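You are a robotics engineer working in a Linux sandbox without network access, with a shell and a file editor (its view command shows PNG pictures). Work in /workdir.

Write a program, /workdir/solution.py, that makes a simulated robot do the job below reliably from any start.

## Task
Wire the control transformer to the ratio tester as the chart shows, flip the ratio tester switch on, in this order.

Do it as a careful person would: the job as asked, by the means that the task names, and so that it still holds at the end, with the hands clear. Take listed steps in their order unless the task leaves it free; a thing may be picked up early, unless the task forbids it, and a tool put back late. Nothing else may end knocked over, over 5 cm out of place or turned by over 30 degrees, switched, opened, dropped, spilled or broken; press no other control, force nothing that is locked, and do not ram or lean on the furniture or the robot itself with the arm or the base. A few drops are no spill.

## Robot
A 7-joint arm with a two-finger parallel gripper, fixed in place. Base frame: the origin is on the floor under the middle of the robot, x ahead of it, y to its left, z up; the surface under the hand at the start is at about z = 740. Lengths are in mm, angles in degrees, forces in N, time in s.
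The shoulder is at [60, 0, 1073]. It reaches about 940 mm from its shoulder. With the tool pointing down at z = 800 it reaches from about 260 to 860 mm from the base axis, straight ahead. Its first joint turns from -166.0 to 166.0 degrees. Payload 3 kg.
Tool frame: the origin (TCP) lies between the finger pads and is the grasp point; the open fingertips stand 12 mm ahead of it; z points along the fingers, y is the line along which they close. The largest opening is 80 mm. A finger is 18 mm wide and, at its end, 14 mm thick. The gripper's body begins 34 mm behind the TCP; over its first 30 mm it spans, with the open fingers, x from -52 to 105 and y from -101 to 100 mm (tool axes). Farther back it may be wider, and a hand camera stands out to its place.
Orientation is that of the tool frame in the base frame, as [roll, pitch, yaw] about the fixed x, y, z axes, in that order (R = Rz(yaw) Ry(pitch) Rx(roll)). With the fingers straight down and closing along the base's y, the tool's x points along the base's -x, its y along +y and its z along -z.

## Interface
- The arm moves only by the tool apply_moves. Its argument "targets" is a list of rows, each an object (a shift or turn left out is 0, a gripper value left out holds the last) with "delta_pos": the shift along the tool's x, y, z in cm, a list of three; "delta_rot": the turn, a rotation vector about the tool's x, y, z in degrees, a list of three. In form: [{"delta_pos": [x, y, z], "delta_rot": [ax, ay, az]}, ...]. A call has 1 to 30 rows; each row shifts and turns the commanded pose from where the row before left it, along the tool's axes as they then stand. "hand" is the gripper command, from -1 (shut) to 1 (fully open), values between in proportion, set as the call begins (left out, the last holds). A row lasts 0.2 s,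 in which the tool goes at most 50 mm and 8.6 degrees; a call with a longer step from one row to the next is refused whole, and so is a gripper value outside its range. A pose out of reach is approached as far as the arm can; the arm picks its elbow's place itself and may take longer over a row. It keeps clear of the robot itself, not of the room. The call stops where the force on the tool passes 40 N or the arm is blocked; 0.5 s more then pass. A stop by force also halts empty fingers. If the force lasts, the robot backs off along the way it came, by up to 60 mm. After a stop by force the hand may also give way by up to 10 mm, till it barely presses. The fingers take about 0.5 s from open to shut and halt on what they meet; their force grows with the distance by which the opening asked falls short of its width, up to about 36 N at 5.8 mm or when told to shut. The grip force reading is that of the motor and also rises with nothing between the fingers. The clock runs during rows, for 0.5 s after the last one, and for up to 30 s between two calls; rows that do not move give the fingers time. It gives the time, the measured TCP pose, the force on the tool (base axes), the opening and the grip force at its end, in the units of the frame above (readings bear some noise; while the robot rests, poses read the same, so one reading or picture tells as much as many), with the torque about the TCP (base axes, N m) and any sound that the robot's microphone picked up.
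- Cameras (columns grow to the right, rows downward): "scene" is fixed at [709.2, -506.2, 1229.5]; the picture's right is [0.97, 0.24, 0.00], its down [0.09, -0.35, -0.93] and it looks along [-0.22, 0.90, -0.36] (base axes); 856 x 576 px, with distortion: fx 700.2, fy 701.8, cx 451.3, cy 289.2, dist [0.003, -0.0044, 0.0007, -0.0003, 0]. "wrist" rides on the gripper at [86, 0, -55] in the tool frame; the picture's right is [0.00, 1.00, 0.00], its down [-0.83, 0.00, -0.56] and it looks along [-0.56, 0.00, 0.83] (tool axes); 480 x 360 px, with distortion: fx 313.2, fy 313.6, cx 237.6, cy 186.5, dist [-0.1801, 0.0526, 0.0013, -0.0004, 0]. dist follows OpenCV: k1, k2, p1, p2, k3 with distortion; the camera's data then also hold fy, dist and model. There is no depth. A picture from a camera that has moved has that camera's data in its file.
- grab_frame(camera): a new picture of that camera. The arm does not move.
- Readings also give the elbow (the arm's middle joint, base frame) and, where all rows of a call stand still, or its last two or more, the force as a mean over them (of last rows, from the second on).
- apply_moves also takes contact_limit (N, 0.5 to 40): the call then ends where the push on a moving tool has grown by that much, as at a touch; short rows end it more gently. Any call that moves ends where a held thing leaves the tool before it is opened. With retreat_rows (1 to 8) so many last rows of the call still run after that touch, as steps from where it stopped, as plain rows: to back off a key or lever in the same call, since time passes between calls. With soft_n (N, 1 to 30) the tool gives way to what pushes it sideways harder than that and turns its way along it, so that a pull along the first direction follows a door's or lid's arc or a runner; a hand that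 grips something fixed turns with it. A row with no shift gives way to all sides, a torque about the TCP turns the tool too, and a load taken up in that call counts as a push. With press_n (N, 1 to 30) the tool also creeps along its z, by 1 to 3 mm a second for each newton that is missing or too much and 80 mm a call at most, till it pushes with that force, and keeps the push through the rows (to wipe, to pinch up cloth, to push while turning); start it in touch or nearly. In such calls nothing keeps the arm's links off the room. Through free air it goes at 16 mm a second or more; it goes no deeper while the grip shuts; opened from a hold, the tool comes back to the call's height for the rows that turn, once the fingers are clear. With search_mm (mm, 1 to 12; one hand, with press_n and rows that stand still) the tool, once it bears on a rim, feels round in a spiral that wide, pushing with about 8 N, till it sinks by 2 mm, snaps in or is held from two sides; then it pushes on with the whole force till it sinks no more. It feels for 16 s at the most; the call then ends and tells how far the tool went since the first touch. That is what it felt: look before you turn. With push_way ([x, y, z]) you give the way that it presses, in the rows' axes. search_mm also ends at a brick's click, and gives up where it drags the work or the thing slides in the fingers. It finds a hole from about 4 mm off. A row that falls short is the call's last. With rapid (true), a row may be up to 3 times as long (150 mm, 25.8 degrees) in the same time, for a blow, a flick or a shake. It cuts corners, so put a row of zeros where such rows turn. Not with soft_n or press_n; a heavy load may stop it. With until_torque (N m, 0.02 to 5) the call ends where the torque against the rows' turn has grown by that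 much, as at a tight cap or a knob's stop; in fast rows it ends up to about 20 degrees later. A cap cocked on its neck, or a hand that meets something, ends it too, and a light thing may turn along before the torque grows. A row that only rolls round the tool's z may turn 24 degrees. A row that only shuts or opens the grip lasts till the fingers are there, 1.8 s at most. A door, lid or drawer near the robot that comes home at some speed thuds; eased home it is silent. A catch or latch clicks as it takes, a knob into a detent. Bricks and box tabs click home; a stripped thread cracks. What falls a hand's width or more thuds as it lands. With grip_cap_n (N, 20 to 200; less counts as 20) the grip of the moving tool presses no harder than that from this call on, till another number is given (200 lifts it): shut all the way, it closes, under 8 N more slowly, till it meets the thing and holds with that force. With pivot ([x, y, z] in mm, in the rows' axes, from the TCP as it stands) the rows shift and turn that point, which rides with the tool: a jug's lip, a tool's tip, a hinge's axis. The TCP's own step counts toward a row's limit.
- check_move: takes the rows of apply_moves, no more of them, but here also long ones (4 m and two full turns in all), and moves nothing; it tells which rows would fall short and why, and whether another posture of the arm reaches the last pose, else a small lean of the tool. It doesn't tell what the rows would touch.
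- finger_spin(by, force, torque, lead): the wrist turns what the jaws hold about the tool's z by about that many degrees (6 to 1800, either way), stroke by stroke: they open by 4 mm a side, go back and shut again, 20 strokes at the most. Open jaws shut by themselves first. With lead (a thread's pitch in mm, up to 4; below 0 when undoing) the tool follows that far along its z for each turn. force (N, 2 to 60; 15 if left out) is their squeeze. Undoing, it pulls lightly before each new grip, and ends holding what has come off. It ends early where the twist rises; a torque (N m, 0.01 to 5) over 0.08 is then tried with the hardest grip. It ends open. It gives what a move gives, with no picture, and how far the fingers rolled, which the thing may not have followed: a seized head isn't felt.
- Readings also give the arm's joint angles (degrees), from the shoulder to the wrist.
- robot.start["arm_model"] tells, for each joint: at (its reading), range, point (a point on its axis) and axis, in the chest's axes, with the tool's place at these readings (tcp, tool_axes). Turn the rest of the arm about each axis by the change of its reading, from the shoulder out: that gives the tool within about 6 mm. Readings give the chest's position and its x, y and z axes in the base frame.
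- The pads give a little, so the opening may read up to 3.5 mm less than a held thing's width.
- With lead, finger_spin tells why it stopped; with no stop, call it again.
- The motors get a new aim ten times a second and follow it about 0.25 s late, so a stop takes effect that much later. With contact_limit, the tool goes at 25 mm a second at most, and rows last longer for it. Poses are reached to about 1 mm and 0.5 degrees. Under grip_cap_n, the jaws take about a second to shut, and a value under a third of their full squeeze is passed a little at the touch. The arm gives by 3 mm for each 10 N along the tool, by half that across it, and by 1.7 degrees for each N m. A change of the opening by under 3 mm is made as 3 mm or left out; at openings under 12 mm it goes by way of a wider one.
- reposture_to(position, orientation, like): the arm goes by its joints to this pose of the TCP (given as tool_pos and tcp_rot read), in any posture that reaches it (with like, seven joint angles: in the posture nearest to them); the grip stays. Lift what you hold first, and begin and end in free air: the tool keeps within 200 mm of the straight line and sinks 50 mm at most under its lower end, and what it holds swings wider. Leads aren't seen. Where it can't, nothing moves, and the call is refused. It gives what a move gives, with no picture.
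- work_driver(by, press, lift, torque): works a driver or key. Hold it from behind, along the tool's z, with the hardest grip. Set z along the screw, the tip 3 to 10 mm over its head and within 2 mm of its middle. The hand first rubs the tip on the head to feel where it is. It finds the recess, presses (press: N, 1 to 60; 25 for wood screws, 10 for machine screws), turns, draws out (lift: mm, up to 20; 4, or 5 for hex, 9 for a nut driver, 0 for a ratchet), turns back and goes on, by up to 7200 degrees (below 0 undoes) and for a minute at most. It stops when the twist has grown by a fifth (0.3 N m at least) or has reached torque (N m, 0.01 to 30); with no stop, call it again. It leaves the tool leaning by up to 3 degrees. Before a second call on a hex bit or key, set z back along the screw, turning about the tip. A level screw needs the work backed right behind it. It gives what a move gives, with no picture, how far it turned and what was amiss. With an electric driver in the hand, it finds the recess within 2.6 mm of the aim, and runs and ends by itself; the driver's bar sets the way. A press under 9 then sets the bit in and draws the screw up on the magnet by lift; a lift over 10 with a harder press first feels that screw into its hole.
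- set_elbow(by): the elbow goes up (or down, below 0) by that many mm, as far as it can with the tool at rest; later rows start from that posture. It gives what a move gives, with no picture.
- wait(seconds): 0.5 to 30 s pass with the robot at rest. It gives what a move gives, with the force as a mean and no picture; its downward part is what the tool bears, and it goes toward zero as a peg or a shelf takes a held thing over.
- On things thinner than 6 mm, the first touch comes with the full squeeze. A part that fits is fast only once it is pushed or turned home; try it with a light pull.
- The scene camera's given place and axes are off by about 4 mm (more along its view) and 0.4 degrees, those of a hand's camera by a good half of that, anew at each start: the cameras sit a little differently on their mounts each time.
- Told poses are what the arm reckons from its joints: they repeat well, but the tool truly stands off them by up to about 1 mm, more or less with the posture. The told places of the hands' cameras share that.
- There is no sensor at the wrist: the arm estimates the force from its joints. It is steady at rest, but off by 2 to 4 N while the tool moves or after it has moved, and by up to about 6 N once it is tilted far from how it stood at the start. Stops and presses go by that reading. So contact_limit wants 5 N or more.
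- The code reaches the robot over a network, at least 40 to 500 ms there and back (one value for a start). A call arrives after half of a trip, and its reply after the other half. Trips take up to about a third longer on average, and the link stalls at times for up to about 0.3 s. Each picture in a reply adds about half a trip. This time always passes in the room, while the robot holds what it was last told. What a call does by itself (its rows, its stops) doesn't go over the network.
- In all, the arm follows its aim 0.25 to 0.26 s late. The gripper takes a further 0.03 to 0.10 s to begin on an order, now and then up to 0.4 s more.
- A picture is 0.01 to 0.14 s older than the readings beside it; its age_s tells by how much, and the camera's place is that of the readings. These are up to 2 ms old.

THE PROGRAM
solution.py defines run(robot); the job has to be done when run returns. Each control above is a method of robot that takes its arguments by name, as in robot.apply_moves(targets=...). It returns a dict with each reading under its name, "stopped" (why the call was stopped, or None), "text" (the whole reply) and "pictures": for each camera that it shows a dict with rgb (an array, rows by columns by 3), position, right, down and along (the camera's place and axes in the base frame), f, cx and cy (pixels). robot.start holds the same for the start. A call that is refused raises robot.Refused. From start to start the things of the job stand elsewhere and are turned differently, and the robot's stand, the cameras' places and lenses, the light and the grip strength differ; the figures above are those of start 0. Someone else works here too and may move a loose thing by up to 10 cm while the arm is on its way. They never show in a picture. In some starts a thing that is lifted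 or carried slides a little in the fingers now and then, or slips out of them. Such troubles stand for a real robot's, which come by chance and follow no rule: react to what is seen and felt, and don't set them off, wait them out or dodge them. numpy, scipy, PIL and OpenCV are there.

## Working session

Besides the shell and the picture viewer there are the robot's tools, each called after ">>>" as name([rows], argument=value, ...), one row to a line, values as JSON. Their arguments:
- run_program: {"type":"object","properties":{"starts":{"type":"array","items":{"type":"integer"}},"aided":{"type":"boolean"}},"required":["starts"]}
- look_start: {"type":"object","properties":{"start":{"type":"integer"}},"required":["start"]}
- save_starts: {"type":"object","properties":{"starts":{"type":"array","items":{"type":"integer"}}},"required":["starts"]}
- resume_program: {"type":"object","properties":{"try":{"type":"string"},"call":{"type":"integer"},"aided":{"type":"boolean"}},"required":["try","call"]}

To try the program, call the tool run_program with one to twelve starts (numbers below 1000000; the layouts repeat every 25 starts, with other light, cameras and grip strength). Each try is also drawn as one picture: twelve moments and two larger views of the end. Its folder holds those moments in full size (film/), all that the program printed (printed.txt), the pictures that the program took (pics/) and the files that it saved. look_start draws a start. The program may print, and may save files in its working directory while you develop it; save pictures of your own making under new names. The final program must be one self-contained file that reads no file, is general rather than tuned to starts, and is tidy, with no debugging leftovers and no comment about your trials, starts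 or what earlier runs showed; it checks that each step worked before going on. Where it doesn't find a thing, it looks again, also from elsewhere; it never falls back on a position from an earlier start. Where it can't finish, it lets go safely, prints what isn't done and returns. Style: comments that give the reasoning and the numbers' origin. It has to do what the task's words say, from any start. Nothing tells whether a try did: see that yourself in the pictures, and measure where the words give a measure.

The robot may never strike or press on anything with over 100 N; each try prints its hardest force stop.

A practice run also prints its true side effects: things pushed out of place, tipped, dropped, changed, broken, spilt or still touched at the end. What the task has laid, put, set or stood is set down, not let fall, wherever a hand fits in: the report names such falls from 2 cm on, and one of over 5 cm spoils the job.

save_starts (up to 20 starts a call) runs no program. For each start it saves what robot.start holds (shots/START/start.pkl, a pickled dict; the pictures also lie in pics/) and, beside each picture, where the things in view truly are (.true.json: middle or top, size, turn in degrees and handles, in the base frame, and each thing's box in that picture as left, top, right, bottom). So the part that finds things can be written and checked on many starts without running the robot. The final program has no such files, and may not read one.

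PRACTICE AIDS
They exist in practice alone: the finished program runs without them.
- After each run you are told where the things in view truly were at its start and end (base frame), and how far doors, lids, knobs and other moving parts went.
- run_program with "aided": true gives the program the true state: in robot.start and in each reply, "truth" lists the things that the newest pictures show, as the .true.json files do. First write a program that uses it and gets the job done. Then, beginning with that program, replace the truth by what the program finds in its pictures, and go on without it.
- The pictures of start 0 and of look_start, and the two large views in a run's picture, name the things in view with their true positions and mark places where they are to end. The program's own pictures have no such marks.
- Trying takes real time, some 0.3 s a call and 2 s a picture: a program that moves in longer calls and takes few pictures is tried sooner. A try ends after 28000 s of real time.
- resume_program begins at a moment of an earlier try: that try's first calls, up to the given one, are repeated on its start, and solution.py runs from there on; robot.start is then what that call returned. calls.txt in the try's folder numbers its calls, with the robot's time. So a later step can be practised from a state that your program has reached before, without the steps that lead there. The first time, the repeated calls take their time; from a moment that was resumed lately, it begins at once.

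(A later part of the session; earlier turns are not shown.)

```bash
cd /workdir && cat src/c_bench.py src/d_arm.py
```

```text
# ---------------------------------------------------------------------------------------------------
# The leads on the bench
# ---------------------------------------------------------------------------------------------------

class Bench:
    """A plan of the bench at the lying plugs' height, 1 mm a pixel, kept up from the pictures."""

    CORNER = np.array([-500, -1100])        # the plan covers all that the arm can reach
    SIZE = (2200, 1600)

    def __init__(self):
        self.layers = {name: np.zeros(self.SIZE, np.float32) for name in (*CHART, "bare")}
        self.slant = np.zeros((*self.SIZE, 2), np.float32)     # line of sight: mm in plan per mm of height

    def update(self, view, instruments):
        """Enters what the picture shows of the bench within 45 degrees of straight down.

        Gives the area of solid brown outside the instruments, which tells that the transformer has moved.
        """
        height = view.eye[2] - PLUG_Z
        middle = view.eye[:2] - self.CORNER
        u0, v0 = np.maximum(np.int32(middle - height), 0)
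        u1, v1 = np.minimum(np.int32(middle + height), self.SIZE[::-1])
        x, y = np.meshgrid(np.arange(u0, u1) + self.CORNER[0], np.arange(v0, v1) + self.CORNER[1])
        points = np.float32(np.stack([x, y, np.full(x.shape, PLUG_Z)], -1))
        slant = (points[..., :2] - np.float32(view.eye[:2])) / np.float32(height)
        hidden = np.any([one.hides(view.eye, points[::3, ::3], 3) for one in instruments], 0)
        seen = view.shows(points) & (np.linalg.norm(slant, axis=-1) < 1)
        seen &= ~hidden.repeat(3, 0).repeat(3, 1)[:len(x), :x.shape[1]]
        rgb = view.colours(points)
        # Black counts against its surroundings within 15 mm. That leaves out shade and the dark floor.
        around = cv2.morphologyEx(np.minimum(rgb.max(-1), 1) * seen, cv2.MORPH_CLOSE, disc(31))
        around = cv2.blur(around * seen, (9, 9)) / np.maximum(cv2.blur(np.float32(seen), (9, 9)), 0.01)
        for name, layer in self.layers.items():
            if name == "black":
                values = paint(rgb / np.maximum(around, 0.5)[..., None], name) * (around > 0.5)
            else:
                values = paint(rgb, name)
            if name == "bare":      # what has once been seen as bench top stays that
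                values = np.maximum(values, layer[v0:v1, u0:u1])
            layer[v0:v1, u0:u1][seen] = values[seen]
        self.slant[v0:v1, u0:u1][seen] = slant[seen]
        return int(cv2.erode(np.uint8((paint(rgb, "brown") > 0.8) & seen), disc(9)).sum())

    def forget(self, colour):
        self.layers[colour][:] = 0

    def at(self, name, points):
        return sample(self.layers[name], points[..., :2] - self.CORNER)

    def plug_score(self, colour, poses):
        """How much the plan looks like a plug at each pose: 1 for a 13 x 30 mm body with a cable behind.

        Seen aslant, the 13 mm high body looks wider and longer, so the places that should be free of
        its colour move out by as much.
        """
        slant = 6.5 * sample(self.slant, poses[:, :2] - self.CORNER)
        longer = np.abs((slant * way(poses[:, 2])[:, :2]).sum(1))
        wider = np.abs((slant * way(poses[:, 2] + 90)[:, :2]).sum(1))

        def mean(fs, ls):
            spots = grid(fs, ls, [0])
            spots = spots + np.sign(spots) * np.stack([longer, wider, 0 * wider], 1)[:, None] * (
                (np.abs(spots[:, 1:2]) > 6.5) * [0, 1, 0] + (np.abs(spots[:, :1] + 2) > 15) * [1, 0, 0])
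            return self.at(colour, place(spots, poses)).mean(1)

        along = (-15, -10, -5, 0, 5, 9, 12)
        body, flanks = mean(along, (-5, 0, 5)), mean(along, (-8, 8))
        nose, shoulders, tail = mean((15, 19), (-4.5, 4.5)), mean((-22,), (-7, 7)), mean((-21, -25, -30), (0,))
        ahead = mean((30, 33), (-2, 0, 2))
        return body - 0.5 * flanks - 0.4 * nose - 0.15 * shoulders - 0.25 * (1 - tail) - 0.1 * ahead

    def plugs(self, colour):
        """The poses (x, y, heading of the pin) of up to two plugs of a colour, the clearer first."""
        solid = cv2.blur(self.layers[colour], (9, 9))[::2, ::2]     # a 4 mm cable fills under half of this
        spots = np.argwhere(solid > 0.72)[:, ::-1] * 2 + self.CORNER
        spots = spots[::len(spots) // 1500 + 1]
        poses = np.c_[spots.repeat(36, 0), np.tile(np.arange(0, 360, 10), len(spots))].astype(float)
        scores = self.plug_score(colour, poses) if len(poses) else np.zeros(0)
        found = []
        while len(found) < 2 and len(scores) and scores.max() > 0.3:
            pose, score = climb(lambda near: self.plug_score(colour, near), poses[np.argmax(scores)],
                                np.array([1.0, 1.0, 4.0]), 3)
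            taken = (np.abs(poses[:, :2] - pose[:2]) @ np.ones(2) < 60) & (
                np.abs((poses[:, :2] - pose[:2]) @ way(pose[2] + 90)[:2]) < 10)
            taken[np.argmax(scores)] = True
            scores[taken] = 0
            if score > 0.5:
                found.append(pose)
        return found

    def cable(self, colour, start, heading):
        """Follows a cable from a point in steps of 6 mm; gives rows of x, y and the way back.

        Where the cable is hidden (by another, or by a plug above it) it is sought up to 54 mm ahead.
        """
        point, path = at_height(start, 0), []
        bends, probes = np.arange(-40, 41, 5), np.array([-3, 0, 3, 7])
        while len(path) < LEAD_LENGTH / 6:
            for steps in range(1, 10):
                ahead = point + way(heading + bends)[:, None] * (6 * steps + probes)[:, None]
                seen = self.at(colour, ahead).mean(1)
                best = np.argmax(seen - 0.003 * np.abs(bends))
                if seen[best] > (0.3 if steps == 1 else 0.5):
                    break
            else:
                break
            heading += bends[best]
            for _ in range(steps):
                point = point + 6 * way(heading)
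                path.append([*point[:2], heading + 180])
        return np.array(path).reshape(-1, 3)

    def lost_end(self, colour, anchor):
        """Where a lead whose plug can't be seen goes out of sight, as a pose pointing that way."""
        spots = np.argwhere(self.layers[colour][::3, ::3] > 0.6)[:, ::-1] * 3 + self.CORNER
        best = np.zeros((0, 3))
        for spot in spots[::len(spots) // 25 + 1]:
            headings = np.arange(0, 180, 10)
            lines = at_height(spot, 0) + way(headings)[:, None] * np.arange(-12, 13, 4)[:, None]
            heading = headings[np.argmax(self.at(colour, lines).mean(1))]
            path = np.vstack([self.cable(colour, spot, heading)[::-1], self.cable(colour, spot, heading + 180)])
            ends_near = len(path) and min(apart(path[0], anchor), apart(path[-1], anchor)) < LEAD_LENGTH
            if ends_near and len(path) > len(best) and self.on_bench(path).mean() > 0.7:
                best = path
        if len(best) < 15:
            return None
        return max(best[1], best[-2], key=lambda end: apart(end, anchor)) + [0, 0, 180]

    def on_bench(self, poses):
        """Whether bench top is seen all round each place, 25 mm out (cables may hide a little of it)."""
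        ring = way(np.arange(0, 360, 20)) * 25
        return self.at("bare", place(ring, np.atleast_2d(poses))).mean(1) > 0.7

    def clutter(self, colour, pose, fs, ls):
        """The share of the places (fs by ls about a pose) with a lead on them, but for the lead along its axis."""
        spots = grid(fs, ls, [0])
        points = place(spots, np.array([pose], float))[0]
        taken = [(self.at(name, points) > (0.7 if name == "black" else 0.45))
                 & ((name != colour) | (np.abs(spots[:, 1]) > 10)) for name in CHART]
        return float(np.any(taken, 0).mean())

    def has_plug(self, pose, fs, ls):
        """Whether something thicker than a cable lies on any of the places (fs by ls about a pose)."""
        patch = place(grid(fs, ls, [0]), np.array([pose], float))[0][:, None] + grid((-3, 0, 3), (-3, 0, 3), [0])
        return any((self.at(name, patch).min(1) > 0.6).any() for name in CHART)


# ---------------------------------------------------------------------------------------------------
# The arm
# ---------------------------------------------------------------------------------------------------

class Pose(namedtuple("Pose", "at heading tilt roll", defaults=(0.0,))):
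    """A tool pose: the camera's side faces `heading`, the fingers lean that way from straight down by
    `tilt`, and the whole is rolled about the heading by `roll` (above 0 lifts the hand's left end)."""

    @property
    def frame(self):
        """Columns: ahead, left and up, rolled."""
        return turn(UP, self.heading) @ turn((1, 0, 0), self.roll)

    @property
    def axes(self):
        return self.frame @ turn((0, 1, 0), -self.tilt) @ np.diag([1.0, -1.0, -1.0])

    def moved(self, shift):
        return self._replace(at=self.at + shift)

    def backed(self, length):
        return self.moved(-length * way(self.heading))

    def raised(self, z):
        return self._replace(at=at_height(self.at, max(z, self.at[2])))


@functools.cache
def hand_points(opening):
    """Points on the gripper's skin in tool axes, from its given sizes and its outline in pictures."""

    def skin(*sides):
        points = grid(*[np.linspace(a, b, int((b - a) / 7) + 2) for a, b in sides])
        return points[np.isin(points, [end for side in sides for end in side]).any(1)]

    parts = [skin((-20.5, 20.5), (-101, 101), (-58, -34)), skin((-28, 28), (-101, 101), (-80, -58)),
             skin((-52, -29), (-15, 15), (-83, -46)),
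             skin((-13, 13), (-13, 13), (-13, 13)) @ turn((0, 1, 0), 34) + [94, 0, -67]]      # the camera
    for side in (-1, 1):
        for flare, zs in ((0, (-6, 12)), (6, (-15, -14)), (12, (-34, -23))):
            parts.append(skin((-9, 9), (opening / 2 + flare, opening / 2 + flare + 14), zs) * [1, side, 1])
    return np.vstack(parts)


class Arm:
    """Moves the tool through poses, checks that it got there, and takes pictures."""

    def __init__(self, robot):
        self.robot, self.reading = robot, robot.start
        chest = np.array(robot.start["chest axes"]).T
        self.shoulder = np.array(robot.start["chest position"]) + chest @ robot.start["arm_model"]["point"][0]
        self.mount_error, self.white, self.sounds = np.zeros(3), None, ""
        self.holding = 0.0              # the opening at which the fingers shut on something
        self.command = self.tool        # rows go on from the commanded pose, which the readings don't give

    @property
    def tool(self):
        return (np.array(self.reading["tool_pos"], float),
                Rotation.from_euler("xyz", self.reading["tcp_rot"], degrees=True).as_matrix())

    @property
    def pose(self):
        at, axes = self.tool
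        left = -axes[:, 1]
        upright = Pose(at, heading_of(np.cross(left, UP)), 0.0, np.degrees(np.arcsin(left[2])))
        ahead, _, up = axes[:, 2] @ upright.frame
        return upright._replace(tilt=np.degrees(np.arctan2(ahead, -up)))

    @property
    def opening(self):
        return self.reading["width"]

    def bearing(self, point):
        return heading_of(point[:2] - self.shoulder[:2])

    def unwound(self, pose):
        """The heading as the last joint reaches it, whose stops both lie about 60 degrees left of the bearing."""
        stop = self.bearing(pose.at) + 60
        return stop - (stop - pose.heading) % 360

    def between(self, first, last, share):
        """A pose on the way from one to another, turning the way that avoids the last joint's stops."""
        angles = np.array([[self.unwound(end), end.tilt, end.roll] for end in (first, last)])
        return Pose(first.at + share * (last.at - first.at), *(angles[0] + share * (angles[1] - angles[0])))

    def path(self, poses, step, swing=7.0):
        """Places and axes from here through the poses, at most `step` mm and `swing` degrees apart."""
        path = []
        for first, last in zip((self.pose, *poses), poses):
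            angles = [self.unwound(last) - self.unwound(first), last.tilt - first.tilt, last.roll - first.roll]
            count = int(max(np.linalg.norm(last.at - first.at) / step, np.linalg.norm(angles) / swing)) + 1
            steps = [self.between(first, last, (index + 1) / count) for index in range(count)]
            path += [(pose.at, pose.axes) for pose in steps]
        return path

    def rows(self, path):
        return [{"delta_pos": ((at - at_before) @ before / 10).tolist(),
                 "delta_rot": Rotation.from_matrix(before.T @ axes).as_rotvec(degrees=True).tolist()}
                for (at_before, before), (at, axes) in zip((self.command, *path), path)]

    def reaches(self, *poses):
        """Whether the arm can rise, cross over, come down on the first pose and go on through the others."""
        # The wrist lies 207 mm behind the TCP and 88 mm to the side, and gets 720 mm from the shoulder.
        for pose in poses:
            flange, along = pose.at - 207 * pose.axes[:, 2] - self.shoulder, pose.axes[:, 2]
            if np.hypot(flange @ along, np.linalg.norm(np.cross(flange, along)) - 88) > 715:
                return False
        rows = self.rows(self.path((self.pose.raised(CLEAR_Z), poses[0].raised(CLEAR_Z), *poses), 150, 25))
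        try:
            return "every row is in reach" in self.robot.check_move(targets=rows)["text"]
        except self.robot.Refused:
            return False

    def send(self, path, opening=None, **options):
        """One call of the arm; keeps track of the commanded pose and of what was heard."""
        if opening is not None:
            options["hand"], self.holding = opening / 40 - 1, 0.0
        try:
            self.reading = self.robot.apply_moves(targets=self.rows(path), **options)
        except self.robot.Refused as refusal:
            raise Trouble(f"a move was refused: {refusal}")
        self.sounds += self.reading.get("heard") or ""
        (at, axes), (at_now, axes_now) = path[-1], self.tool
        if self.reading["stopped"] or np.linalg.norm(at - at_now) > 15:     # 40 N bend the arm by less
            self.command = self.tool        # a stop sets the command to where the tool is
        elif np.linalg.norm(self.reading["ft_force"]) > 6:
            self.command = at, axes         # pressing: the command lies beyond the tool
        else:                               # in free air the readings even out what a stop has left
            lag = Rotation.from_matrix(axes.T @ axes_now).as_rotvec()
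            self.command = at + (at_now - at) / 4, axes @ Rotation.from_rotvec(lag / 4).as_matrix()
        if self.opening < self.holding / 2:
            self.holding = 0.0
            raise Trouble("the lead has slipped out of the fingers")
        return self.reading

    def is_at(self, pose, within=3.0):
        at, axes = self.tool
        return (np.linalg.norm(at - pose.at) < within
                and Rotation.from_matrix(axes.T @ pose.axes).magnitude() < np.radians(within))

    def try_move(self, *poses, step=40.0, **options):
        """Goes through the poses till something stops it; tells whether something did."""
        path = self.path(poses, step)
        return any(self.send(path[first:first + 30], **options)["stopped"] for first in range(0, len(path), 30))

    def move(self, *poses, within=3.0, **options):
        if not self.try_move(*poses, **options) and not self.is_at(poses[-1], within):
            self.try_move(poses[-1], **options)
        if not self.is_at(poses[-1], within):
            raise Trouble(f"the hand was stopped ({self.reading['stopped'] or 'short of its aim'})")

    def travel(self, pose, opening):
        """Takes the empty hand up, clear of the instruments, and over to a pose at that height or above."""
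        self.try_move(self.pose.raised(CLEAR_Z), pose, opening=opening)
        if self.reading["stopped"]:
            raise Trouble(f"the hand was stopped ({self.reading['stopped']})")
        if not self.is_at(pose):        # a joint has come to its stop
            note("travel short", pose, self.reading["joint angles"])
            self.straighten()
            self.move(pose)

    def is_mirrored(self):
        """Whether the first and third joints have swung round, as they may when the upper arm passes upright.
        They are then close to their stops."""
        first, _, third = self.reading["joint angles"][:3]
        return abs(third) > 90 or abs(first - self.bearing(self.pose.at)) > 90

    def straighten(self):
        """Goes back to the plain elbow-up posture."""
        pose, bearing = self.pose, float(np.clip(self.bearing(self.pose.at), -120, 120))

        def rest(reach, heading):       # a move by joints may sag 50 mm on the way
            return Pose(at_height(self.shoulder + reach * way(bearing), CLEAR_Z + 100), heading, 0)

        self.try_move(pose.raised(CLEAR_Z))
        self.try_move(rest(480, pose.heading))      # the upper arm stands upright there and can swing back freely
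        for reach, skew in itertools.product((600, 520, 440), (-45, -135)):
            target = rest(reach, bearing + skew)
            try:
                self.reading = self.robot.reposture_to(
                    position=target.at.tolist(), like=[bearing, 15, 0, 120, 0, 45, -180.0 - skew],
                    orientation=Rotation.from_matrix(target.axes).as_euler("xyz", degrees=True).tolist())
            except self.robot.Refused:
                continue
            self.command = self.tool
            note("straightened", reach, skew, self.reading["joint angles"])
            return
        raise Trouble("the arm could not be straightened")

    def grip(self, opening):
        """Opens or shuts the fingers in place; gives the opening reached."""
        self.send([self.command], opening)
        if opening == 0 and self.opening > 0.8:
            self.holding = self.opening
        return self.opening

    def picture(self):
        picture = self.robot.grab_frame(camera="wrist")["pictures"]["wrist"]
        view = View(picture, self.tool, self.opening, self.mount_error, self.white)
        self.white = view.white
        return view
```

```bash
cd /workdir && sed -n 1,330p src/e_job.py
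```

```text
# ---------------------------------------------------------------------------------------------------
# The job
# ---------------------------------------------------------------------------------------------------

# A plug is held with the fingers leaning 25 degrees towards its pin and the TCP 7 mm behind its middle.
# The hand's body then stays 7 mm off the panel with the plug home, and the camera looks down on the pin.
GRIP_TILT = 25.0
GRIP_BACK = 7.0
GRIP_UP = 9.4               # TCP above the plug's axis: the leaning fingertips then clear the bench by 1 mm
USUAL_HOLD = np.array([GRIP_BACK, 0, -GRIP_UP]) @ Pose(None, 0, GRIP_TILT).axes     # plug's middle in tool axes
CLEAR_Z = TABLE + 150.0     # TCP height at which fingers and held plug pass over core and switch
SNAG = 14.0                 # a pull that means a caught cable; the force reading wanders by up to 6 N
ROLLS = sorted(range(-45, 46, 5), key=abs)

Held = namedtuple("Held", "colour middle")      # a plug in the fingers: its middle in tool axes


class Job:
    def __init__(self, robot):
        self.arm, self.bench = Arm(robot), Bench()
        self.tester = self.transformer = None
        self.last_seen = {}         # colour -> where to look first for its loose plug
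        self.held = None
        self.switched_on = False
        self.failed_grips = []      # so that a second attempt goes another way
        self.attempts = dict.fromkeys(CHART, 0)

    @property
    def instruments(self):
        return self.tester, self.transformer

    @property
    def front(self):
        """The middle of the place before the panels where the connected cables come to lie."""
        return sum(instrument.point(-120, 0, 0) for instrument in self.instruments) / 2

    def ends(self, colour):
        return list(zip(self.instruments, CHART[colour]))

    def missing(self):
        """The plugs that are not home yet, as (colour, socket)."""
        return [(colour, socket) for colour in CHART for instrument, socket in self.ends(colour)
                if instrument is None or socket not in instrument.plugged]

    def anchor(self, colour):
        """Where the cable leaves this lead's inserted plug, or None while both ends are loose."""
        return next((instrument.point(-40, instrument.sockets[socket], SOCKET_Z)
                     for instrument, socket in self.ends(colour) if socket in instrument.plugged), None)

    def clearance(self, pose, opening=28):
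        """Distance of the hand, and of a plug that it holds, from the instruments."""
        points = pose.at + hand_points(opening) @ pose.axes.T
        if self.held:
            points = np.vstack([points, pose.at + pose.axes @ self.held.middle + PLUG_TIP * way(pose.heading)])
        return min(instrument.distance(points) for instrument in self.instruments)

    # ----- finding the instruments -----

    def calibrate(self):
        if self.arm.opening < 78:
            self.arm.grip(80)
        for _ in range(3):
            error = mount_error(self.arm.picture())
            if np.linalg.norm(error) < 15:      # five times the usual error
                self.arm.mount_error += error
                return

    def face(self, instrument):
        """Fixes an instrument's pose from in front of it, by its outline and then by its free sockets."""
        self.arm.travel(Pose(instrument.point(-55, 0, TABLE + 230), instrument.heading + 180, 0), opening=80)
        view = self.arm.picture()
        for search in (False, True):
            pose, score = (search_instrument(view, instrument.model, self.arm.shoulder) if search
                           else fit_instrument(view, instrument.model, instrument.pose))
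            if score > 0.35 and self.adopt(view, instrument, pose):
                return True
        return False

    @staticmethod
    def adopt(view, instrument, pose):
        """Takes over a pose from the outline if the free sockets are seen where it puts them."""
        trial = Instrument(instrument.model, pose)
        free = [socket for socket in trial.sockets if socket not in instrument.plugged]
        found = {socket: find_socket(view, trial, socket) for socket in free}
        seen = [(trial.sockets[socket], trial.local(one[0])) for socket, one in found.items() if one and one[1] > 0.3]
        if len(seen) < len(free) - 1:
            return False
        if len(seen) > 2 and np.ptp([l for l, _ in seen]) > 100:
            ls, points = map(np.array, zip(*seen))
            slope, offset = np.polyfit(ls, points[:, 0], 1)
            pose = [*trial.point(offset, np.median(points[:, 1] - ls), 0)[:2], pose[2] - np.degrees(slope)]
        instrument.pose = np.array(pose)
        return True

    def find(self, instrument, around):
        """Sweeps the bench about a bearing till the instrument is found and confirmed from its front."""
        for reach, skew in itertools.product((330, 450), (0, 30, -30, 60, -60, 90, -90)):
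            if abs(around + skew) > 130:
                continue
            at = at_height(self.arm.shoulder + reach * way(around + skew), TABLE + 370)
            self.arm.travel(Pose(at, around + skew + 180, 0), opening=80)
            pose, score = search_instrument(self.arm.picture(), instrument.model, self.arm.shoulder)
            if score > 0.25 and apart(pose, self.arm.shoulder) < 950:
                instrument.pose = pose
                if self.face(instrument):
                    return
        raise Trouble(f"the {instrument.name} was not found")

    def find_instruments(self):
        tester, transformer = Instrument(TESTER, (0, 0, 0)), Instrument(TRANSFORMER, (0, 0, 0))
        # Work stands ahead of the robot or towards where the hand starts; half-way covers both.
        self.find(transformer, 20 + self.arm.bearing(self.arm.pose.at) / 4)
        self.find(tester, self.arm.bearing(transformer.pose) + 15)
        self.tester, self.transformer = tester, transformer

    def refind_transformer(self):
        """The transformer stands loose, so it may have been pushed or moved."""
        if not self.face(self.transformer):
            self.find(self.transformer, self.arm.bearing(self.transformer.pose))

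    # ----- finding plugs -----

    def look(self, point, z=CLEAR_Z, heading=None):
        """Enters a picture from straight above a point (or as near as the arm gets) in the bench plan."""
        bearing = self.arm.bearing(point)
        headings = ([] if heading is None else [heading]) + [bearing - 5]
        for nearer, heading in itertools.product(range(0, 400, 40), headings):
            pose = Pose(at_height(point, z) - 45 * way(heading) - nearer * way(bearing), heading, 30)
            if self.clearance(pose) > 15 and self.arm.reaches(pose):
                break
        else:
            return
        self.arm.travel(pose, opening=80)
        if self.bench.update(self.arm.picture(), self.instruments) > 400:      # 30 mm of the panel's top
            self.refind_transformer()

    def survey_places(self):
        """Places to look down on: beside and before the instruments first, then farther out."""
        right = self.tester.local(self.transformer.point(0, -95, 0))[1]
        near = [(-60, 270), (-60, right - 170), (-130, right / 2)]
        far = [(-190, 250), (-190, right - 150), (100, 330), (100, right - 220), (60, -120),
               (-60, 480), (-60, right - 380)]
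        return [[self.tester.point(f, l, 0) for f, l in places] for places in (near, far)]

    def look_for(self, colour):
        """The loose plugs of a lead; failing those, the place where its cable goes out of sight."""
        plugs = self.bench.plugs(colour)
        near, far = self.survey_places()
        hint = self.last_seen.get(colour)
        if hint is not None:
            near, far = [hint] + sorted(near, key=lambda p: apart(p, hint)), sorted(far, key=lambda p: apart(p, hint))
        for point in near + far:
            if plugs:
                break
            self.look(point, TABLE + 290)
            plugs = self.bench.plugs(colour)
        return plugs

    # ----- taking a plug -----

    def is_usable(self, pose, margin, opening=28):
        return (not any(apart(pose.at, other.at) < 8 and abs(wrap(pose.heading - other.heading)) < 20
                        for other in self.failed_grips)
                and self.clearance(pose, opening) > margin and self.arm.reaches(pose))

    def grip_pose(self, plug, margin=6.0):
        """The pose that takes a lying plug ready for its socket, or None. Shutting jaws square up a plug
        that lies a little askew, which helps by walls and at the last joint's stop."""
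        for skew in (0, -8, 8, -16, 16, -22, 22):
            pose = Pose(at_height(plug, PLUG_Z + GRIP_UP) - GRIP_BACK * way(plug[2]), plug[2] + skew, GRIP_TILT)
            # Wound the long way round, the wrist would twist the lead by a whole turn.
            if self.arm.unwound(pose) > self.arm.bearing(plug) - 200 and self.is_usable(pose, margin):
                return pose
        return None

    def is_tangled(self, colour, plug):
        """Whether another cable lies where the fingers come down, or under or over the plug."""
        beside = self.bench.clutter(colour, plug, np.arange(-17, 2, 2), np.arange(-27, 28, 2))
        along = self.bench.clutter(colour, plug, np.arange(-22, 23, 2), np.arange(-6, 7, 2))
        return beside > 0.015 or along > 0.02

    def effort(self, colour, plug):
        """How much work a plug is to take: 0 as it lies, 1 after moving it, 2 after pulling its cable."""
        if self.grip_pose(plug) and not self.is_tangled(colour, plug):
            return 0
        return 1 if self.plug_pinch(plug) else 2

    def fetch(self, colour):
        """Takes a loose plug of the lead, after moving it to a better place if need be."""
        for _ in range(8):
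            plugs = self.look_for(colour)
            if not plugs:
                anchor = self.anchor(colour)
                end = self.bench.lost_end(colour, self.tester.pose if anchor is None else anchor)
                if end is None:
                    raise Trouble(f"no loose {colour} plug was found")
                self.pull_out(colour, end)
                continue
            plug = min(plugs, key=lambda one: (self.effort(colour, one), apart(one, self.tester.pose)))
            grip = self.grip_pose(plug)
            if self.effort(colour, plug):       # the lead will be moved, so it matters where the others lie
                self.look((at_height(plug, 0) + self.front) / 2, TABLE + 290)
            self.last_seen[colour] = plug
            self.look(plug, heading=grip and grip.heading)
            if self.arm.is_mirrored():
                self.arm.straighten()
                self.look(plug, heading=grip and grip.heading)
            plugs = sorted(self.bench.plugs(colour), key=lambda one: apart(one, plug))
            if not plugs or apart(plugs[0], plug) > 25:     # someone has moved the lead
                self.bench.forget(colour)
                continue
            plug, effort = plugs[0], self.effort(colour, plugs[0])
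            note("fetch", colour, plug, effort)
            if len(plugs) > 1:
                self.last_seen[colour] = plugs[1]
            if effort == 0:
                return self.take(colour, plug)
            if effort == 1:
                self.shift_plug(colour, plug)
            else:
                self.pull_out(colour, plug)
        raise Trouble(f"the {colour} plug could not be taken")

    def grasp(self, colour, pose, opening, widths):
        """Comes down on a lead, the last 14 mm by feel, and shuts the fingers to one of the widths expected."""
        self.failed_grips.append(pose)
        self.bench.forget(colour)
        self.arm.travel(pose.raised(CLEAR_Z), opening)
        self.arm.move(pose.moved(14 * UP))
        self.arm.try_move(pose, step=4, contact_limit=8)
        note("down", self.arm.tool[0] - pose.at, self.arm.reading["ft_force"])
        if not self.arm.is_at(pose, 4) or not widths[0] < self.arm.grip(0) < widths[1]:
            raise Trouble(f"the fingers did not get hold of the {colour} lead ({self.arm.opening})")
        self.failed_grips.pop()

    def take(self, colour, plug):
        grip = self.grip_pose(plug)
        # The pads give a little on the 13 mm body.
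        self.grasp(colour, grip, 28 + 0.2 * abs(wrap(grip.heading - plug[2])), (11, 13.4))
        at, axes = self.arm.tool
        self.held = Held(colour, (at_height(at + GRIP_BACK * way(grip.heading), PLUG_Z) - at) @ axes)
        self.arm.move(grip.moved(35 * UP))          # out of the hand's own shadow
        self.check_held(self.arm.picture(), 5)

    def check_held(self, view, within):
        """Corrects the held plug's place from a picture, unless it has slid too far to be trusted."""
        colour, middle = self.held
        axes = view.tool_axes @ Pose(None, 0, GRIP_TILT).axes.T
        shift, score = find_nose(view, colour, view.tool_at + view.tool_axes @ middle, axes)
        note("nose", shift, score, self.arm.opening)
        if score < 0.45 or abs(shift[0]) > within:
            raise Trouble(f"the {colour} plug has slid in the fingers")
        self.held = Held(colour, middle + axes[:, :2] @ shift @ view.tool_axes)

    def let_go(self):
        self.held = None
        self.arm.grip(min(max(self.arm.opening + 10, 24), 80))
        self.arm.move(self.arm.pose.raised(CLEAR_Z))

    def put_away(self):
        """Empties the hand: a plug that is still held is laid on the bench."""
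        if self.held and self.arm.holding:
            pose = self.arm.pose
            grip = Pose(at_height(pose.at, PLUG_Z + GRIP_UP), pose.heading, GRIP_TILT)
            self.lay_down(self.held.colour, grip, np.array([*(pose.at + GRIP_BACK * way(pose.heading))[:2], pose.heading]))
        else:
            self.let_go()

    # ----- moving a lead to where its plug can be taken -----

    def pinch_pose(self, spot, heading, above, opening):
        """A pose with the fingertips `above` the bench at a spot, shutting across a heading, or None."""
        # With the camera towards the robot the last joint is mid-range and can turn the lead either way.
        turns = (180, 0) if abs(wrap(heading - self.arm.bearing(spot))) < 100 else (0, 180)
        for tilt, half_turn in itertools.product((0, 15, -15, 28, -25), turns):
            tips = 12 * np.cos(np.radians(tilt)) + 9 * abs(np.sin(np.radians(tilt)))
            pose = Pose(at_height(spot, TABLE + above + tips), heading + half_turn, tilt)
            if self.is_usable(pose, 7, opening):
                return pose
        return None

    def plug_pinch(self, plug):
        """A pose and an opening that lift a plug by the top of its body, over any cables; or None.

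        Up to 60 degrees askew, the jaws either turn the plug square or hold it by two corners.
        """
        for skew in (0, 15, -15, 30, -30, 45, -45, 60, -60):
            opening = int(24 + 0.4 * abs(skew))
            fingers = np.outer((-1, 1), np.arange(opening / 2, opening / 2 + 15, 3)).ravel()
            if not self.bench.has_plug(plug + [0, 0, skew], np.arange(-9, 10, 3), fingers):
                pose = self.pinch_pose(plug, plug[2] + skew, 5, opening)
                if pose:
                    return pose, opening
        return None

    def place_cost(self, colour, plug):
        """How poor a place is for a plug that is to be taken from there, in mm of detour."""
        return (1500 * self.bench.clutter(colour, plug, np.arange(-35, 36, 4), np.arange(-38, 39, 4))
                + 5 * max(0, 400 - apart(plug, self.arm.shoulder)))     # closer in, the elbow folds to its stop

    def free_places(self, colour, near):
        """Poses to lay a plug down at, the best first: close by, bare, and facing away from the robot."""
        anchor, places = self.anchor(colour), []
        for f, l in grid(np.arange(-210, 61, 30), np.arange(-690, 451, 30)):
            point = self.tester.point(f, l, 0)
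            if (apart(point, near) < 330 and apart(point, self.arm.shoulder) < 760 and self.bench.on_bench(point)[0]
                    and (anchor is None or apart(point, anchor) < LEAD_LENGTH - 110)):
                bearing = self.arm.bearing(point)
                plug = np.array([*point[:2], bearing + np.clip(wrap(near[2] - bearing), -45, 10)])
                places.append((self.place_cost(colour, plug) + apart(point, near), plug))
        for _, plug in sorted(places, key=lambda entry: entry[0]):
            # The room to spare lets the cable's spring turn the plug after it is let go.
            if self.is_usable(Pose(at_height(plug, PLUG_Z + GRIP_UP), plug[2], GRIP_TILT), 35):
                yield plug

    def lay_down(self, colour, grip, plug):
        """Lays a held plug down in a free place; `grip` is the pose that held it while it lay at `plug`."""
        for target in itertools.islice(self.free_places(colour, plug), 12):
            change = target[2] - plug[2]
            down = grip._replace(at=at_height(target, 0) + turn(UP, change) @ (grip.at - at_height(plug, 0))
                                 + 0.7 * UP, heading=grip.heading + change)
            twist = self.arm.unwound(down) - self.arm.unwound(grip)
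            if abs(twist) < 200 and self.clearance(down) > 7 and self.arm.reaches(down):
                break
        else:
            raise Trouble(f"there is no free place for the {colour} plug")
        self.carry([down], down.at[2] + 30)
        self.arm.move(down.moved(8 * UP))
```

```bash
cd /workdir && sed -n 331,660p src/e_job.py; cat src/z_debug.py; cat chk.py rp.py lg.py lp.py ed.py
```

```text
        self.arm.try_move(down, step=3, contact_limit=6)
        self.last_seen[colour] = target
        self.let_go()

    def carry(self, poses, lowest):
        """Goes over the poses as low as the instruments allow, so that a slip does no harm; ends at a snag."""
        start = self.arm.pose
        for z in np.arange(lowest, max(lowest, CLEAR_Z) + 15, 15):
            ends = [pose.raised(z) for pose in (start, *poses)]
            path = (self.arm.between(*leg, share) for leg in zip(ends, ends[1:]) for share in np.linspace(0, 1, 12))
            room = min(12, self.clearance(ends[0]) - 1, self.clearance(poses[-1]) - 1)
            if all(self.clearance(pose) > room for pose in path):
                break
        self.arm.move(*ends, contact_limit=SNAG)

    def shift_plug(self, colour, plug):
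        grip, opening = self.plug_pinch(plug)
        self.grasp(colour, grip, opening, (10, 35))
        if self.arm.opening < 19:       # turned square to the jaws
            plug = plug + [0, 0, wrap(2 * (grip.heading - plug[2])) / 2]
        note("pinched", grip, self.arm.opening)
        self.lay_down(colour, grip._replace(at=self.arm.pose.at), plug)

    def pull_out(self, colour, plug):
        """Pinches the cable where the hand has room and draws the plug out into the open."""
        cable = self.bench.cable(colour, at_height(plug, 0) - 20 * way(plug[2]), plug[2] + 180)
        plans = []
        for index in range(3, min(len(cable), 42), 3):      # up to 250 mm from the plug
            spot = cable[index]
            if len(plans) > 80:
                break
            if not self.bench.on_bench(spot)[0] or self.bench.has_plug(spot, (-9, 0, 9), np.arange(-24, 25, 3)):
                continue
            grips = (self.pinch_pose(spot, spot[2] + skew, 0.3, 18) for skew in (0, 25, -25))
            grip = next((grip for grip in grips if grip), None)
            if grip:
                crowded = 1000 * self.bench.clutter(colour, spot, np.arange(-11, 12, 2), np.arange(-23, 24, 2))
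                plans += [(cost + crowded, grip, end, landing) for cost, end, landing
                          in self.pulls(colour, grip, np.vstack([cable[index::-1], plug]))]
        for _, grip, end, landing in sorted(plans, key=lambda plan: plan[0])[:20]:
            if self.arm.reaches(grip, end):
                break
        else:
            raise Trouble(f"the {colour} lead can't be reached")
        note("pull", grip, end, landing)
        self.grasp(colour, grip, 18, (0.8, 9))      # the 4 mm cable, perhaps with a neighbour
        note("pinched cable", self.arm.opening)
        self.last_seen[colour] = landing
        self.carry([end], end.at[2] + 12)
        self.arm.move(end.moved(2 * UP), step=10, within=6)
        self.let_go()

    def pulls(self, colour, grip, chain):
        """Straight pulls on a chain of places from the fingers to the plug: (cost, end, plug's landing)."""
        anchor, plans = self.anchor(colour), []
        links = np.linalg.norm(np.diff(chain[:, :2], axis=0), axis=1)
        for skew in range(-100, 101, 20):
            pull = way(chain[0, 2] + 180 + skew)
            points = chain[:, :2].copy()
            for length in range(10, 221, 10):
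                points[0] += 10 * pull[:2]
                for index, link in enumerate(links):        # each place trails after the one before it
                    slack = points[index + 1] - points[index]
                    points[index + 1] = points[index] + slack * min(1, link / max(np.linalg.norm(slack), 1e-6))
                end = grip._replace(at=grip.at + length * pull, heading=grip.heading + 0.6 * skew)
                if (not self.bench.on_bench(at_height(end.at, 0))[0]
                        or anchor is not None and apart(end.at, anchor) > LEAD_LENGTH - 70 - links.sum()):
                    break
                if length % 30 or apart(points[-1], chain[-1]) < 40:
                    continue
                plug = np.array([*points[-1], heading_of(points[-1] - points[-2])])
                hold = Pose(at_height(plug, PLUG_Z + GRIP_UP), plug[2], GRIP_TILT)
                cost = (self.place_cost(colour, plug) + 0.5 * length + 0.3 * abs(skew) + 0.5 * links.sum()
                        + 12 * max(0, 35 - self.clearance(hold)) + 4 * max(0, apart(plug, self.arm.shoulder) - 740)
                        + 2 * max(0, wrap(plug[2] - self.arm.bearing(plug)) - 20))
                if abs(self.arm.unwound(end) - self.arm.unwound(grip)) < 120 and self.clearance(end) > 7:
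                    plans.append((cost, end, plug))
        return plans

    # ----- plugging in -----

    @staticmethod
    def socket_pose(socket_at, heading, roll, middle, gap):
        """The pose that holds a plug on a socket's axis with its body `gap` mm short of home."""
        pose = Pose(None, heading, GRIP_TILT, roll)
        return pose._replace(at=socket_at - (PLUG_NOSE + gap) * way(heading) - pose.axes @ middle)

    def socket_room(self, instrument, socket):
        """For each roll, the hand's room while plugging in: to the instruments, and to each other plug."""
        at = instrument.point(0, instrument.sockets[socket], SOCKET_Z)
        room = []
        for roll in ROLLS:
            poses = [self.socket_pose(at, instrument.heading, roll, USUAL_HOLD, gap) for gap in (0, 11, 22)]
            points = np.vstack([pose.at + hand_points(19) @ pose.axes.T for pose in poses])
            plugs = {name: other.distance(points, [other.plug_box(name)]) + 2      # a plug's place is exact
                     for colour in CHART for other, name in self.ends(colour) if name != socket}
            room.append((min(points[:, 2].min() - TABLE, *[one.distance(points, one.model["boxes"])
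                                                           for one in self.instruments]), plugs))
        return room

    @staticmethod
    def best_roll(room, plugged):
        """The smallest roll that leaves 5 mm of room, else the roomiest; and that room.

        The hand is 200 mm wide, so at a socket next to the other instrument its end has to be lifted over that.
        """
        left = [min(5.0, fixed, *[plugs[name] for name in plugged]) for fixed, plugs in room]
        return ROLLS[int(np.argmax(left))], max(left)

    def next_lead(self):
        """The lead to do next: none that takes the room another needs, and of the others the one that lies
        nearest to the panels, where it would soon be covered by the cables hanging from them."""
        missing = self.missing()
        colours = list(dict.fromkeys(colour for colour, _ in missing))
        rooms = {socket: self.socket_room(instrument, socket)
                 for colour in colours for instrument, socket in self.ends(colour)}

        def least_room(order):
            plugged, least = self.tester.plugged | self.transformer.plugged, 0.0
            for colour in order:
                for socket in set(CHART[colour]) - plugged:
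                    least += 5 - self.best_roll(rooms[socket], plugged)[1]
                plugged = plugged | set(CHART[colour])
            return round(least)

        far = {colour: min([apart(plug, self.front) + 150 * self.is_tangled(colour, plug)
                            for plug in self.bench.plugs(colour)], default=1000) for colour in colours}
        # A lead that is begun is finished first, unless it has resisted three times.
        return min(itertools.permutations(colours), key=lambda order: (
            self.attempts[order[0]] // 3, self.anchor(order[0]) is None, least_room(order), far[order[0]]))[0]

    def route(self, target):
        """Poses on the way to a target that lead round the panels' front, so the cable trails on the bench."""
        start = self.arm.pose
        (f0, l0, _), (f1, l1, z) = self.tester.local(start.at), self.tester.local(target.at)
        corners = [self.tester.local(one.point(0, l, 0)) for one in self.instruments for l in (-95, 95)]
        lane = min([f1] + [f - 70 for f, l, _ in corners if min(l0, l1) - 40 < l < max(l0, l1) + 40])
        if f0 < lane + 20 and f1 < lane + 20:
            return [target]
        first = start._replace(at=self.tester.point(min(f0, lane), l0, z))
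        first = first._replace(heading=min(self.arm.unwound(start), self.arm.bearing(first.at) + 15))
        return [first, target._replace(at=self.tester.point(lane, l1, z)), target]

    def aim(self, instrument, socket):
        """Looks at the socket and the held plug together from above; gives the socket's place."""
        # The camera rides 48 mm ahead of the TCP and 90 mm above it. It is to see the panel 22 degrees off
        # its face; any flatter, the panel's gloss hides the sockets.
        for z in np.arange(SOCKET_Z + 55, CLEAR_Z + 1, 15):
            pose = Pose(instrument.point(-48 - 0.4 * (z + 90 - SOCKET_Z), instrument.sockets[socket], z),
                        instrument.heading, 30)
            if self.clearance(pose) > 12:
                break
        self.carry(self.route(pose), z)
        self.arm.move(pose)
        view = self.arm.picture()
        self.check_held(view, 2.5)
        seen = {name: find_socket(view, instrument, name) for name in instrument.sockets.keys() - instrument.plugged}
        note("sockets", socket, z, {k: (instrument.local(v[0])[:2] - [0, instrument.sockets[k]], round(v[1], 2)) for k, v in seen.items() if v})
        # All free sockets in view must be in their places, or the one aimed at might be a neighbour.
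        if not seen[socket] or any(found[1] < (0.3 if name == socket else 0.15) for name, found in seen.items() if found):
            raise Trouble(f"socket {socket} is not where it was")
        return seen[socket][0]

    def roll_for(self, instrument, socket):
        others = (self.tester.plugged | self.transformer.plugged) - {socket}
        roll, room = self.best_roll(self.socket_room(instrument, socket), others)
        note("roll", roll, room)
        return roll

    def plug_in(self, instrument, socket):
        at, roll = self.aim(instrument, socket), self.roll_for(instrument, socket)
        home = self.socket_pose(at, instrument.heading, roll, self.held.middle, 0)
        pin = PLUG_TIP - PLUG_NOSE
        before = home.backed(pin + 8)
        self.carry([before], self.arm.pose.at[2])
        self.arm.move(before.moved(15 * UP), step=30)
        self.arm.move(before, step=8)
        # A socket takes a pin from 1.7 mm off. Height is the least certain, so the touches go up and down first.
        for left, up in ((0, 0), (0, 2.2), (0, -2.2), (2.2, 1), (-2.2, -1), (-2.2, 1), (2.2, -1), (0, 4.4), (0, -4.4)):
            guess = home.moved(home.frame @ [0, left, up])
            self.arm.move(guess.backed(pin + 3), step=8)
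            stopped = self.arm.try_move(guess.backed(pin - 6), step=1.5, contact_limit=12)
            note("probe", left, up, self.gap(guess), self.arm.reading["ft_force"], stopped)
            if self.gap(guess) < pin - 2:
                break
        else:
            self.arm.move(before, step=8)
            raise Trouble(f"the pin did not find socket {socket}")
        self.push_home(guess)
        instrument.plugged.add(socket)
        self.leave_plug()

    def gap(self, home):
        return (home.at - self.arm.tool[0]) @ way(home.heading)

    def push_home(self, home):
        """Pushes a started plug till it is heard to snap in; in steps, so as not to shove the transformer."""
        self.arm.sounds = ""
        for _ in range(3):
            for gap in (1, -2, -4, -6, -8, -10):        # the arm gives by about 3 mm for each 10 N
                stopped = self.arm.try_move(home.backed(gap), step=2)
                push = -np.array(self.arm.reading["ft_force"]) @ way(home.heading)
                note("push", gap, self.gap(home), self.arm.reading["ft_force"] @ home.frame, stopped, self.arm.sounds, self.arm.opening)
                if "snap" in self.arm.sounds or stopped or push > 30 or self.gap(home) < -3:
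                    break
            self.arm.try_move(self.arm.pose)        # ease off, or the opened hand would spring forward
            if "snap" in self.arm.sounds or self.gap(home) < 1:
                return
            self.arm.grip(19)       # it binds: a fresh grip lets it lie straight in the socket
            self.arm.move(home.backed(self.gap(home)))
            self.arm.grip(0)

    def leave_plug(self):
        """Opens just enough to pass the neighbouring plugs, and lifts off along the fingers' faces."""
        self.held = None
        self.arm.grip(19)
        pose = self.arm.pose
        off = pose.moved(pose.frame @ [-3, 0, 24])
        self.arm.move(off, off.raised(CLEAR_Z), step=24)

    def connect(self, colour):
        """Plugs in the loose ends of a lead, the first into the instrument that it lies nearer to."""
        self.attempts[colour] += 1
        while any(colour == other for other, _ in self.missing()):
            self.fetch(colour)
            self.plug_in(*min([end for end in self.ends(colour) if end[1] not in end[0].plugged],
                              key=lambda end: apart(end[0].pose, self.arm.pose.at)))

    # ----- checking the wiring -----

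    def inspect(self, instrument):
        """Looks down on an instrument's plugs. One that is gone counts as missing again, and one that stands
        out of the row (the catch holds the last 3.5 mm) is pushed home."""
        self.arm.travel(Pose(instrument.point(-47 - PLUG_BODY, 0, CLEAR_Z), instrument.heading, 30), opening=80)
        view = self.arm.picture()
        tails = {socket: find_tail(view, colour, instrument, socket)
                 for colour in CHART for socket in CHART[colour] if socket in instrument.plugged}
        note("tails", {k: (round(g, 1), round(c, 2)) for k, (g, c) in tails.items()})
        gaps = {socket: gap for socket, (gap, score) in tails.items() if score > 0.4}
        instrument.plugged = set(gaps)
        if len(gaps) < len(tails):
            raise Trouble(f"a plug has come out of the {instrument.name}")
        row = min(np.median(list(gaps.values())), 3.0)      # takes out the camera's error, which is under 3 mm
        for socket, gap in gaps.items():
            if gap - row > 2.5:
                self.reseat(instrument, socket, gap - row)

    def reseat(self, instrument, socket, gap):
        home = self.socket_pose(instrument.point(0, instrument.sockets[socket], SOCKET_Z), instrument.heading,
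                                self.roll_for(instrument, socket), USUAL_HOLD, 0)
        grip = home.backed(gap)
        above = grip.moved(24 * grip.frame[:, 2])
        self.arm.travel(above.raised(CLEAR_Z), opening=20)
        self.arm.move(above, step=24)
        self.arm.move(grip, step=5)
        if 11 < self.arm.grip(0) < 14:
            self.push_home(home)
        self.leave_plug()

    # ----- the switch -----

    def lever_lean(self):
        """How far the lever's red knob is seen ahead of its pivot: about -10 mm for off and 10 mm for on."""
        f, l, z = LEVER
        self.arm.travel(Pose(self.tester.point(f - 47, l, TABLE + 190), self.tester.heading, 30), opening=80)
        spots = grid(np.arange(-25, 26), np.arange(-15, 16), [0])
        red = paint(self.arm.picture().colours(place(spots + [f, l, z + 22], self.tester.pose[None])[0]), "red")
        if red.sum() < 30:      # the knob covers about 130 square mm
            raise Trouble("the switch is not in sight")
        note("lever", red @ spots / red.sum(), red.sum())
        return red @ spots[:, 0] / red.sum()

    def switch_on(self):
        """Pushes the lever over with the shut fingers' edge, 16 mm above its pivot."""
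        f, l, z = LEVER
        # The fingers meet the lever with the TCP 27 mm short of the pivot, it clicks over at 14 mm and
        # comes to its stop at 7 mm.
        for short in (9, 6, 3):
            if self.lever_lean() > 4:
                break
            end = Pose(self.tester.point(f - short, l, z + 28), self.tester.heading, 0)
            start = end.backed(38 - short)
            self.arm.travel(start.raised(CLEAR_Z + 10), opening=0)
            self.arm.move(start, step=15)
            self.arm.try_move(end, step=2)
            self.arm.move(end.backed(12), end.backed(12).raised(CLEAR_Z + 30), step=20)
        else:
            raise Trouble("the switch did not go over")
        self.switched_on = True

    def work(self):
        """Does the steps that are left, in their order."""
        if self.tester is None:
            self.calibrate()
            self.find_instruments()
            note("instruments", self.tester.pose, self.transformer.pose)
            for point in self.survey_places()[0][:2]:
                self.look(point, TABLE + 290)
        else:
            self.put_away()
            self.refind_transformer()
        while self.missing():
            self.connect(self.next_lead())
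        self.refind_transformer()
        for instrument in self.instruments:
            self.inspect(instrument)
        self.switch_on()


def run(robot):
    job = Job(robot)
    for _ in range(8):
        try:
            job.work()
            return
        except Trouble as trouble:
            pass
    print("Not done:", job.missing())


import pickle, traceback
np.set_printoptions(precision=1, suppress=True, linewidth=200)
_LOG, _R = [], {}
def note(*a):
    def f(x):
        if isinstance(x, float): return f"{x:.2f}"
        if isinstance(x, Pose): return f"P({x.at} h{x.heading:.0f} t{x.tilt:.0f} r{x.roll:.0f})"
        return str(x)
    line = " ".join([f"[{_R['n']}|{_R['t']:.0f}s]", *map(f, a)])
    open("notes.txt", "a").write(line + "\n")
    if a[0] in ("TROUBLE", "end"): print(line[:170])
class _Spy:
    def __init__(s, r): s._r, s.start, s.Refused = r, r.start, r.Refused
    def __getattr__(s, name):
        def call(**kw):
            try: out = getattr(s._r, name)(**kw)
            except s.Refused as x:
                _R['n'] += 1; _LOG.append((name, kw, {'refused': str(x)})); note("REFUSED", name, x); raise
            _R['n'] += 1; _R['t'] = out.get('time', _R['t'])
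            _LOG.append((name, kw, {**out, 'pictures': out['pictures'] if name == 'grab_frame' else None})); return out
        return call
_run = run
_init = Job.__init__
def _init2(self, robot): _init(self, robot); _R['job'] = self
Job.__init__ = _init2
_tinit = Trouble.__init__
def _tinit2(self, *a):
    _tinit(self, *a); r = _R['job'].arm.reading
    note("TROUBLE", *a, '<'.join(f.name for f in traceback.extract_stack()[-2:-6:-1]), np.int32(r['tool_pos']), np.int32(r['joint angles']), r['ft_force'])
Trouble.__init__ = _tinit2
def run(robot):
    _R.update(n=0, t=0.0); _LOG.clear()
    try: _run(_Spy(robot))
    except Exception: traceback.print_exc(); print(traceback.format_exc())
    finally:
        note("end")
        pickle.dump((robot.start, _LOG), open("log.pkl", "wb"))
# summary of runs: python chk.py 015
import sys,glob,re,os
for d in sorted(glob.glob(f'runs/{sys.argv[1]}_*'),key=lambda d:int(d.split('start')[1])):
    if not os.path.exists(d+'/notes.txt'): print(d,'no notes'); continue
    N=open(d+'/notes.txt').read().splitlines()
    f=[l.split()[2][:3]+l.split()[-1] for l in N if ' fetch ' in l]
    pr=sum(' probe ' in l for l in N); 
    print(d[5:],' '.join(f),'| probes',pr,'snaps',sum('snap' in l for l in N),'short',sum('travel short' in l for l in N),'trouble',sum('TROUBLE' in l for l in N))
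    if len(sys.argv)>2:
        for l in N:
            if re.search(sys.argv[2],l): print('    ',l[:190])
# replay a run's log up to a call with that run's own program; gives the job rebuilt on the present sources
import pickle,types,numpy as np,os,cv2
from scipy.spatial.transform import Rotation
np.set_printoptions(precision=1,suppress=True,linewidth=200)
class Stop(BaseException): pass
def load(src):
    m=types.ModuleType('m'); m.note=lambda *a:None; exec(src,m.__dict__); return m
def cur():
    return load(''.join(open(f'src/{n}.py').read() for n in ('a_head','b_view','c_bench','d_arm','e_job')))
def replay(run,upto):
    st,L=pickle.load(open(f'runs/{run}/log.pkl','rb'))
    m=load(open(f'runs/{run}/solution.py').read().split('\nimport pickle, traceback')[0])
    class R:
        class Refused(Exception): pass
        start=st; n=0; free=False
        def __getattr__(s,name):
            def call(**kw):
                if s.free: assert name=='check_move'; s.checks+=1; return {'text':'every row is in reach'}
                if s.n>=upto: raise Stop
                if L[s.n][0]!=name: raise s.Refused('diverged')
                s.n+=1; o=L[s.n-1][2]
                if 'refused' in o: raise s.Refused(o['refused'])
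                return o
            return call
    r=R(); jobs=[]; init=m.Job.__init__
    def i2(s,robot): init(s,robot); jobs.append(s)
    m.Job.__init__=i2
    try: m.run(r)
    except Stop: pass
    r.free=True; r.checks=0
    return m,jobs[0],L
def upgrade(job):
    m=cur(); j=m.Job(job.arm.robot)
    j.arm.__dict__.update(job.arm.__dict__); j.bench.__dict__.update(job.bench.__dict__)
    for k in ('tester','transformer'):
        o=getattr(job,k); n=m.Instrument(m.TESTER if k=='tester' else m.TRANSFORMER,o.pose); n.plugged=set(o.plugged); setattr(j,k,n)
    j.last_seen=job.last_seen
    return m,j
def plan_image(m,job,marks=(),scale=1.0,f=(-330,200),l=(-560,420)):
    F,Lf=np.meshgrid(np.arange(f[1],f[0],-1/scale),np.arange(l[1],l[0],-1/scale),indexing='ij')
    P=m.place(np.stack([F,Lf,0*F],-1).reshape(-1,3),job.tester.pose[None]).reshape(*F.shape,3)
    im=np.repeat((60+140*job.bench.at('bare',P))[...,None],3,-1)
    for c,bgr in dict(black=(0,0,0),red=(0,0,255),yellow=(0,220,255),blue=(255,80,0)).items():
        a=job.bench.at(c,P)[...,None]; im=im*(1-a)+a*np.array(bgr)
    im=np.ascontiguousarray(np.uint8(im))
    px=lambda p:tuple(int(v) for v in ((l[1]-job.tester.local(m.at_height(p,0))[1])*scale,(f[1]-job.tester.local(m.at_height(p,0))[0])*scale))
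    for I in job.instruments:
        for f0,f1,l0,l1,t in I.boxes(): cv2.polylines(im,[np.int32([px(I.point(a,b,0)) for a,b in((f0,l0),(f0,l1),(f1,l1),(f1,l0))])],True,(255,255,255),1)
    for p,col in marks:
        cv2.circle(im,px(p),3,col,-1)
        if len(p)==3: cv2.line(im,px(p),px(m.at_height(p,0)+22*m.way(p[2])),col,1)
    return im
import sys,pickle,numpy as np
st,L=pickle.load(open(f'runs/{sys.argv[1]}/log.pkl','rb'))
a,b=(int(sys.argv[2]),int(sys.argv[3])) if len(sys.argv)>2 else (0,9999)
for i,(n,kw,o) in enumerate(L,1):
    if not a<=i<=b: continue
    if 'refused' in o: print(i,n,'REFUSED',o['refused'][:90]); continue
    if n=='check_move': print(i,'check',o['text'][:110]); continue
    if n=='grab_frame':
        print(i,'pic',[(t['name'],t['centre'],t['yaw']) for t in o.get('truth',[]) if 'plug' in t['name']] if len(sys.argv)>4 else ''); continue
    print(i,n[:5],len(kw.get('targets',[])),{k:round(v,2) for k,v in kw.items() if isinstance(v,(int,float))},o['time'],o['tool_pos'],o['tcp_rot'],np.round(o['joint angles']).astype(int).tolist(),o['ft_force'],o['width'],o['stopped'] or '',o.get('heard',''))
# sheet of logged pictures: python lp.py RUN call call ... 
import sys,pickle,numpy as np,cv2
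st,L=pickle.load(open(f'runs/{sys.argv[1]}/log.pkl','rb'))
ims=[]
pics=[i for i,(n,k,o) in enumerate(L,1) if n=='grab_frame']
want=[max([p for p in pics if p<=int(a)]) for a in sys.argv[2:]] or pics
for i in want:
    im=np.ascontiguousarray(L[i-1][2]['pictures']['wrist']['rgb'][...,::-1]); cv2.putText(im,str(i),(5,20),0,0.7,(0,0,255),2); ims.append(im)
c=3 if len(ims)<=9 else 4 if len(ims)<=16 else 6
c=min(c,len(ims))
while len(ims)%c: ims.append(np.zeros_like(ims[0]))
S=np.vstack([np.hstack(ims[i:i+c]) for i in range(0,len(ims),c)])
if S.shape[1]>1500: S=cv2.resize(S,None,fx=1500/S.shape[1],fy=1500/S.shape[1],interpolation=cv2.INTER_AREA)
cv2.imwrite('v/p.png',S)
class Ed:
    def __init__(s,p): s.p='/workdir/src/'+p; s.s=open(s.p).read()
    def rep(s,a,b):
        assert s.s.count(a)==1,(s.s.count(a),a); s.s=s.s.replace(a,b)
    def cut(s,a,b,new):
        assert s.s.count(a)==1,(s.s.count(a),a); i=s.s.index(a); j=s.s.index(b,i+1) if b else len(s.s); s.s=s.s[:i]+new+s.s[j:]
    def save(s): open(s.p,'w').write(s.s)
```

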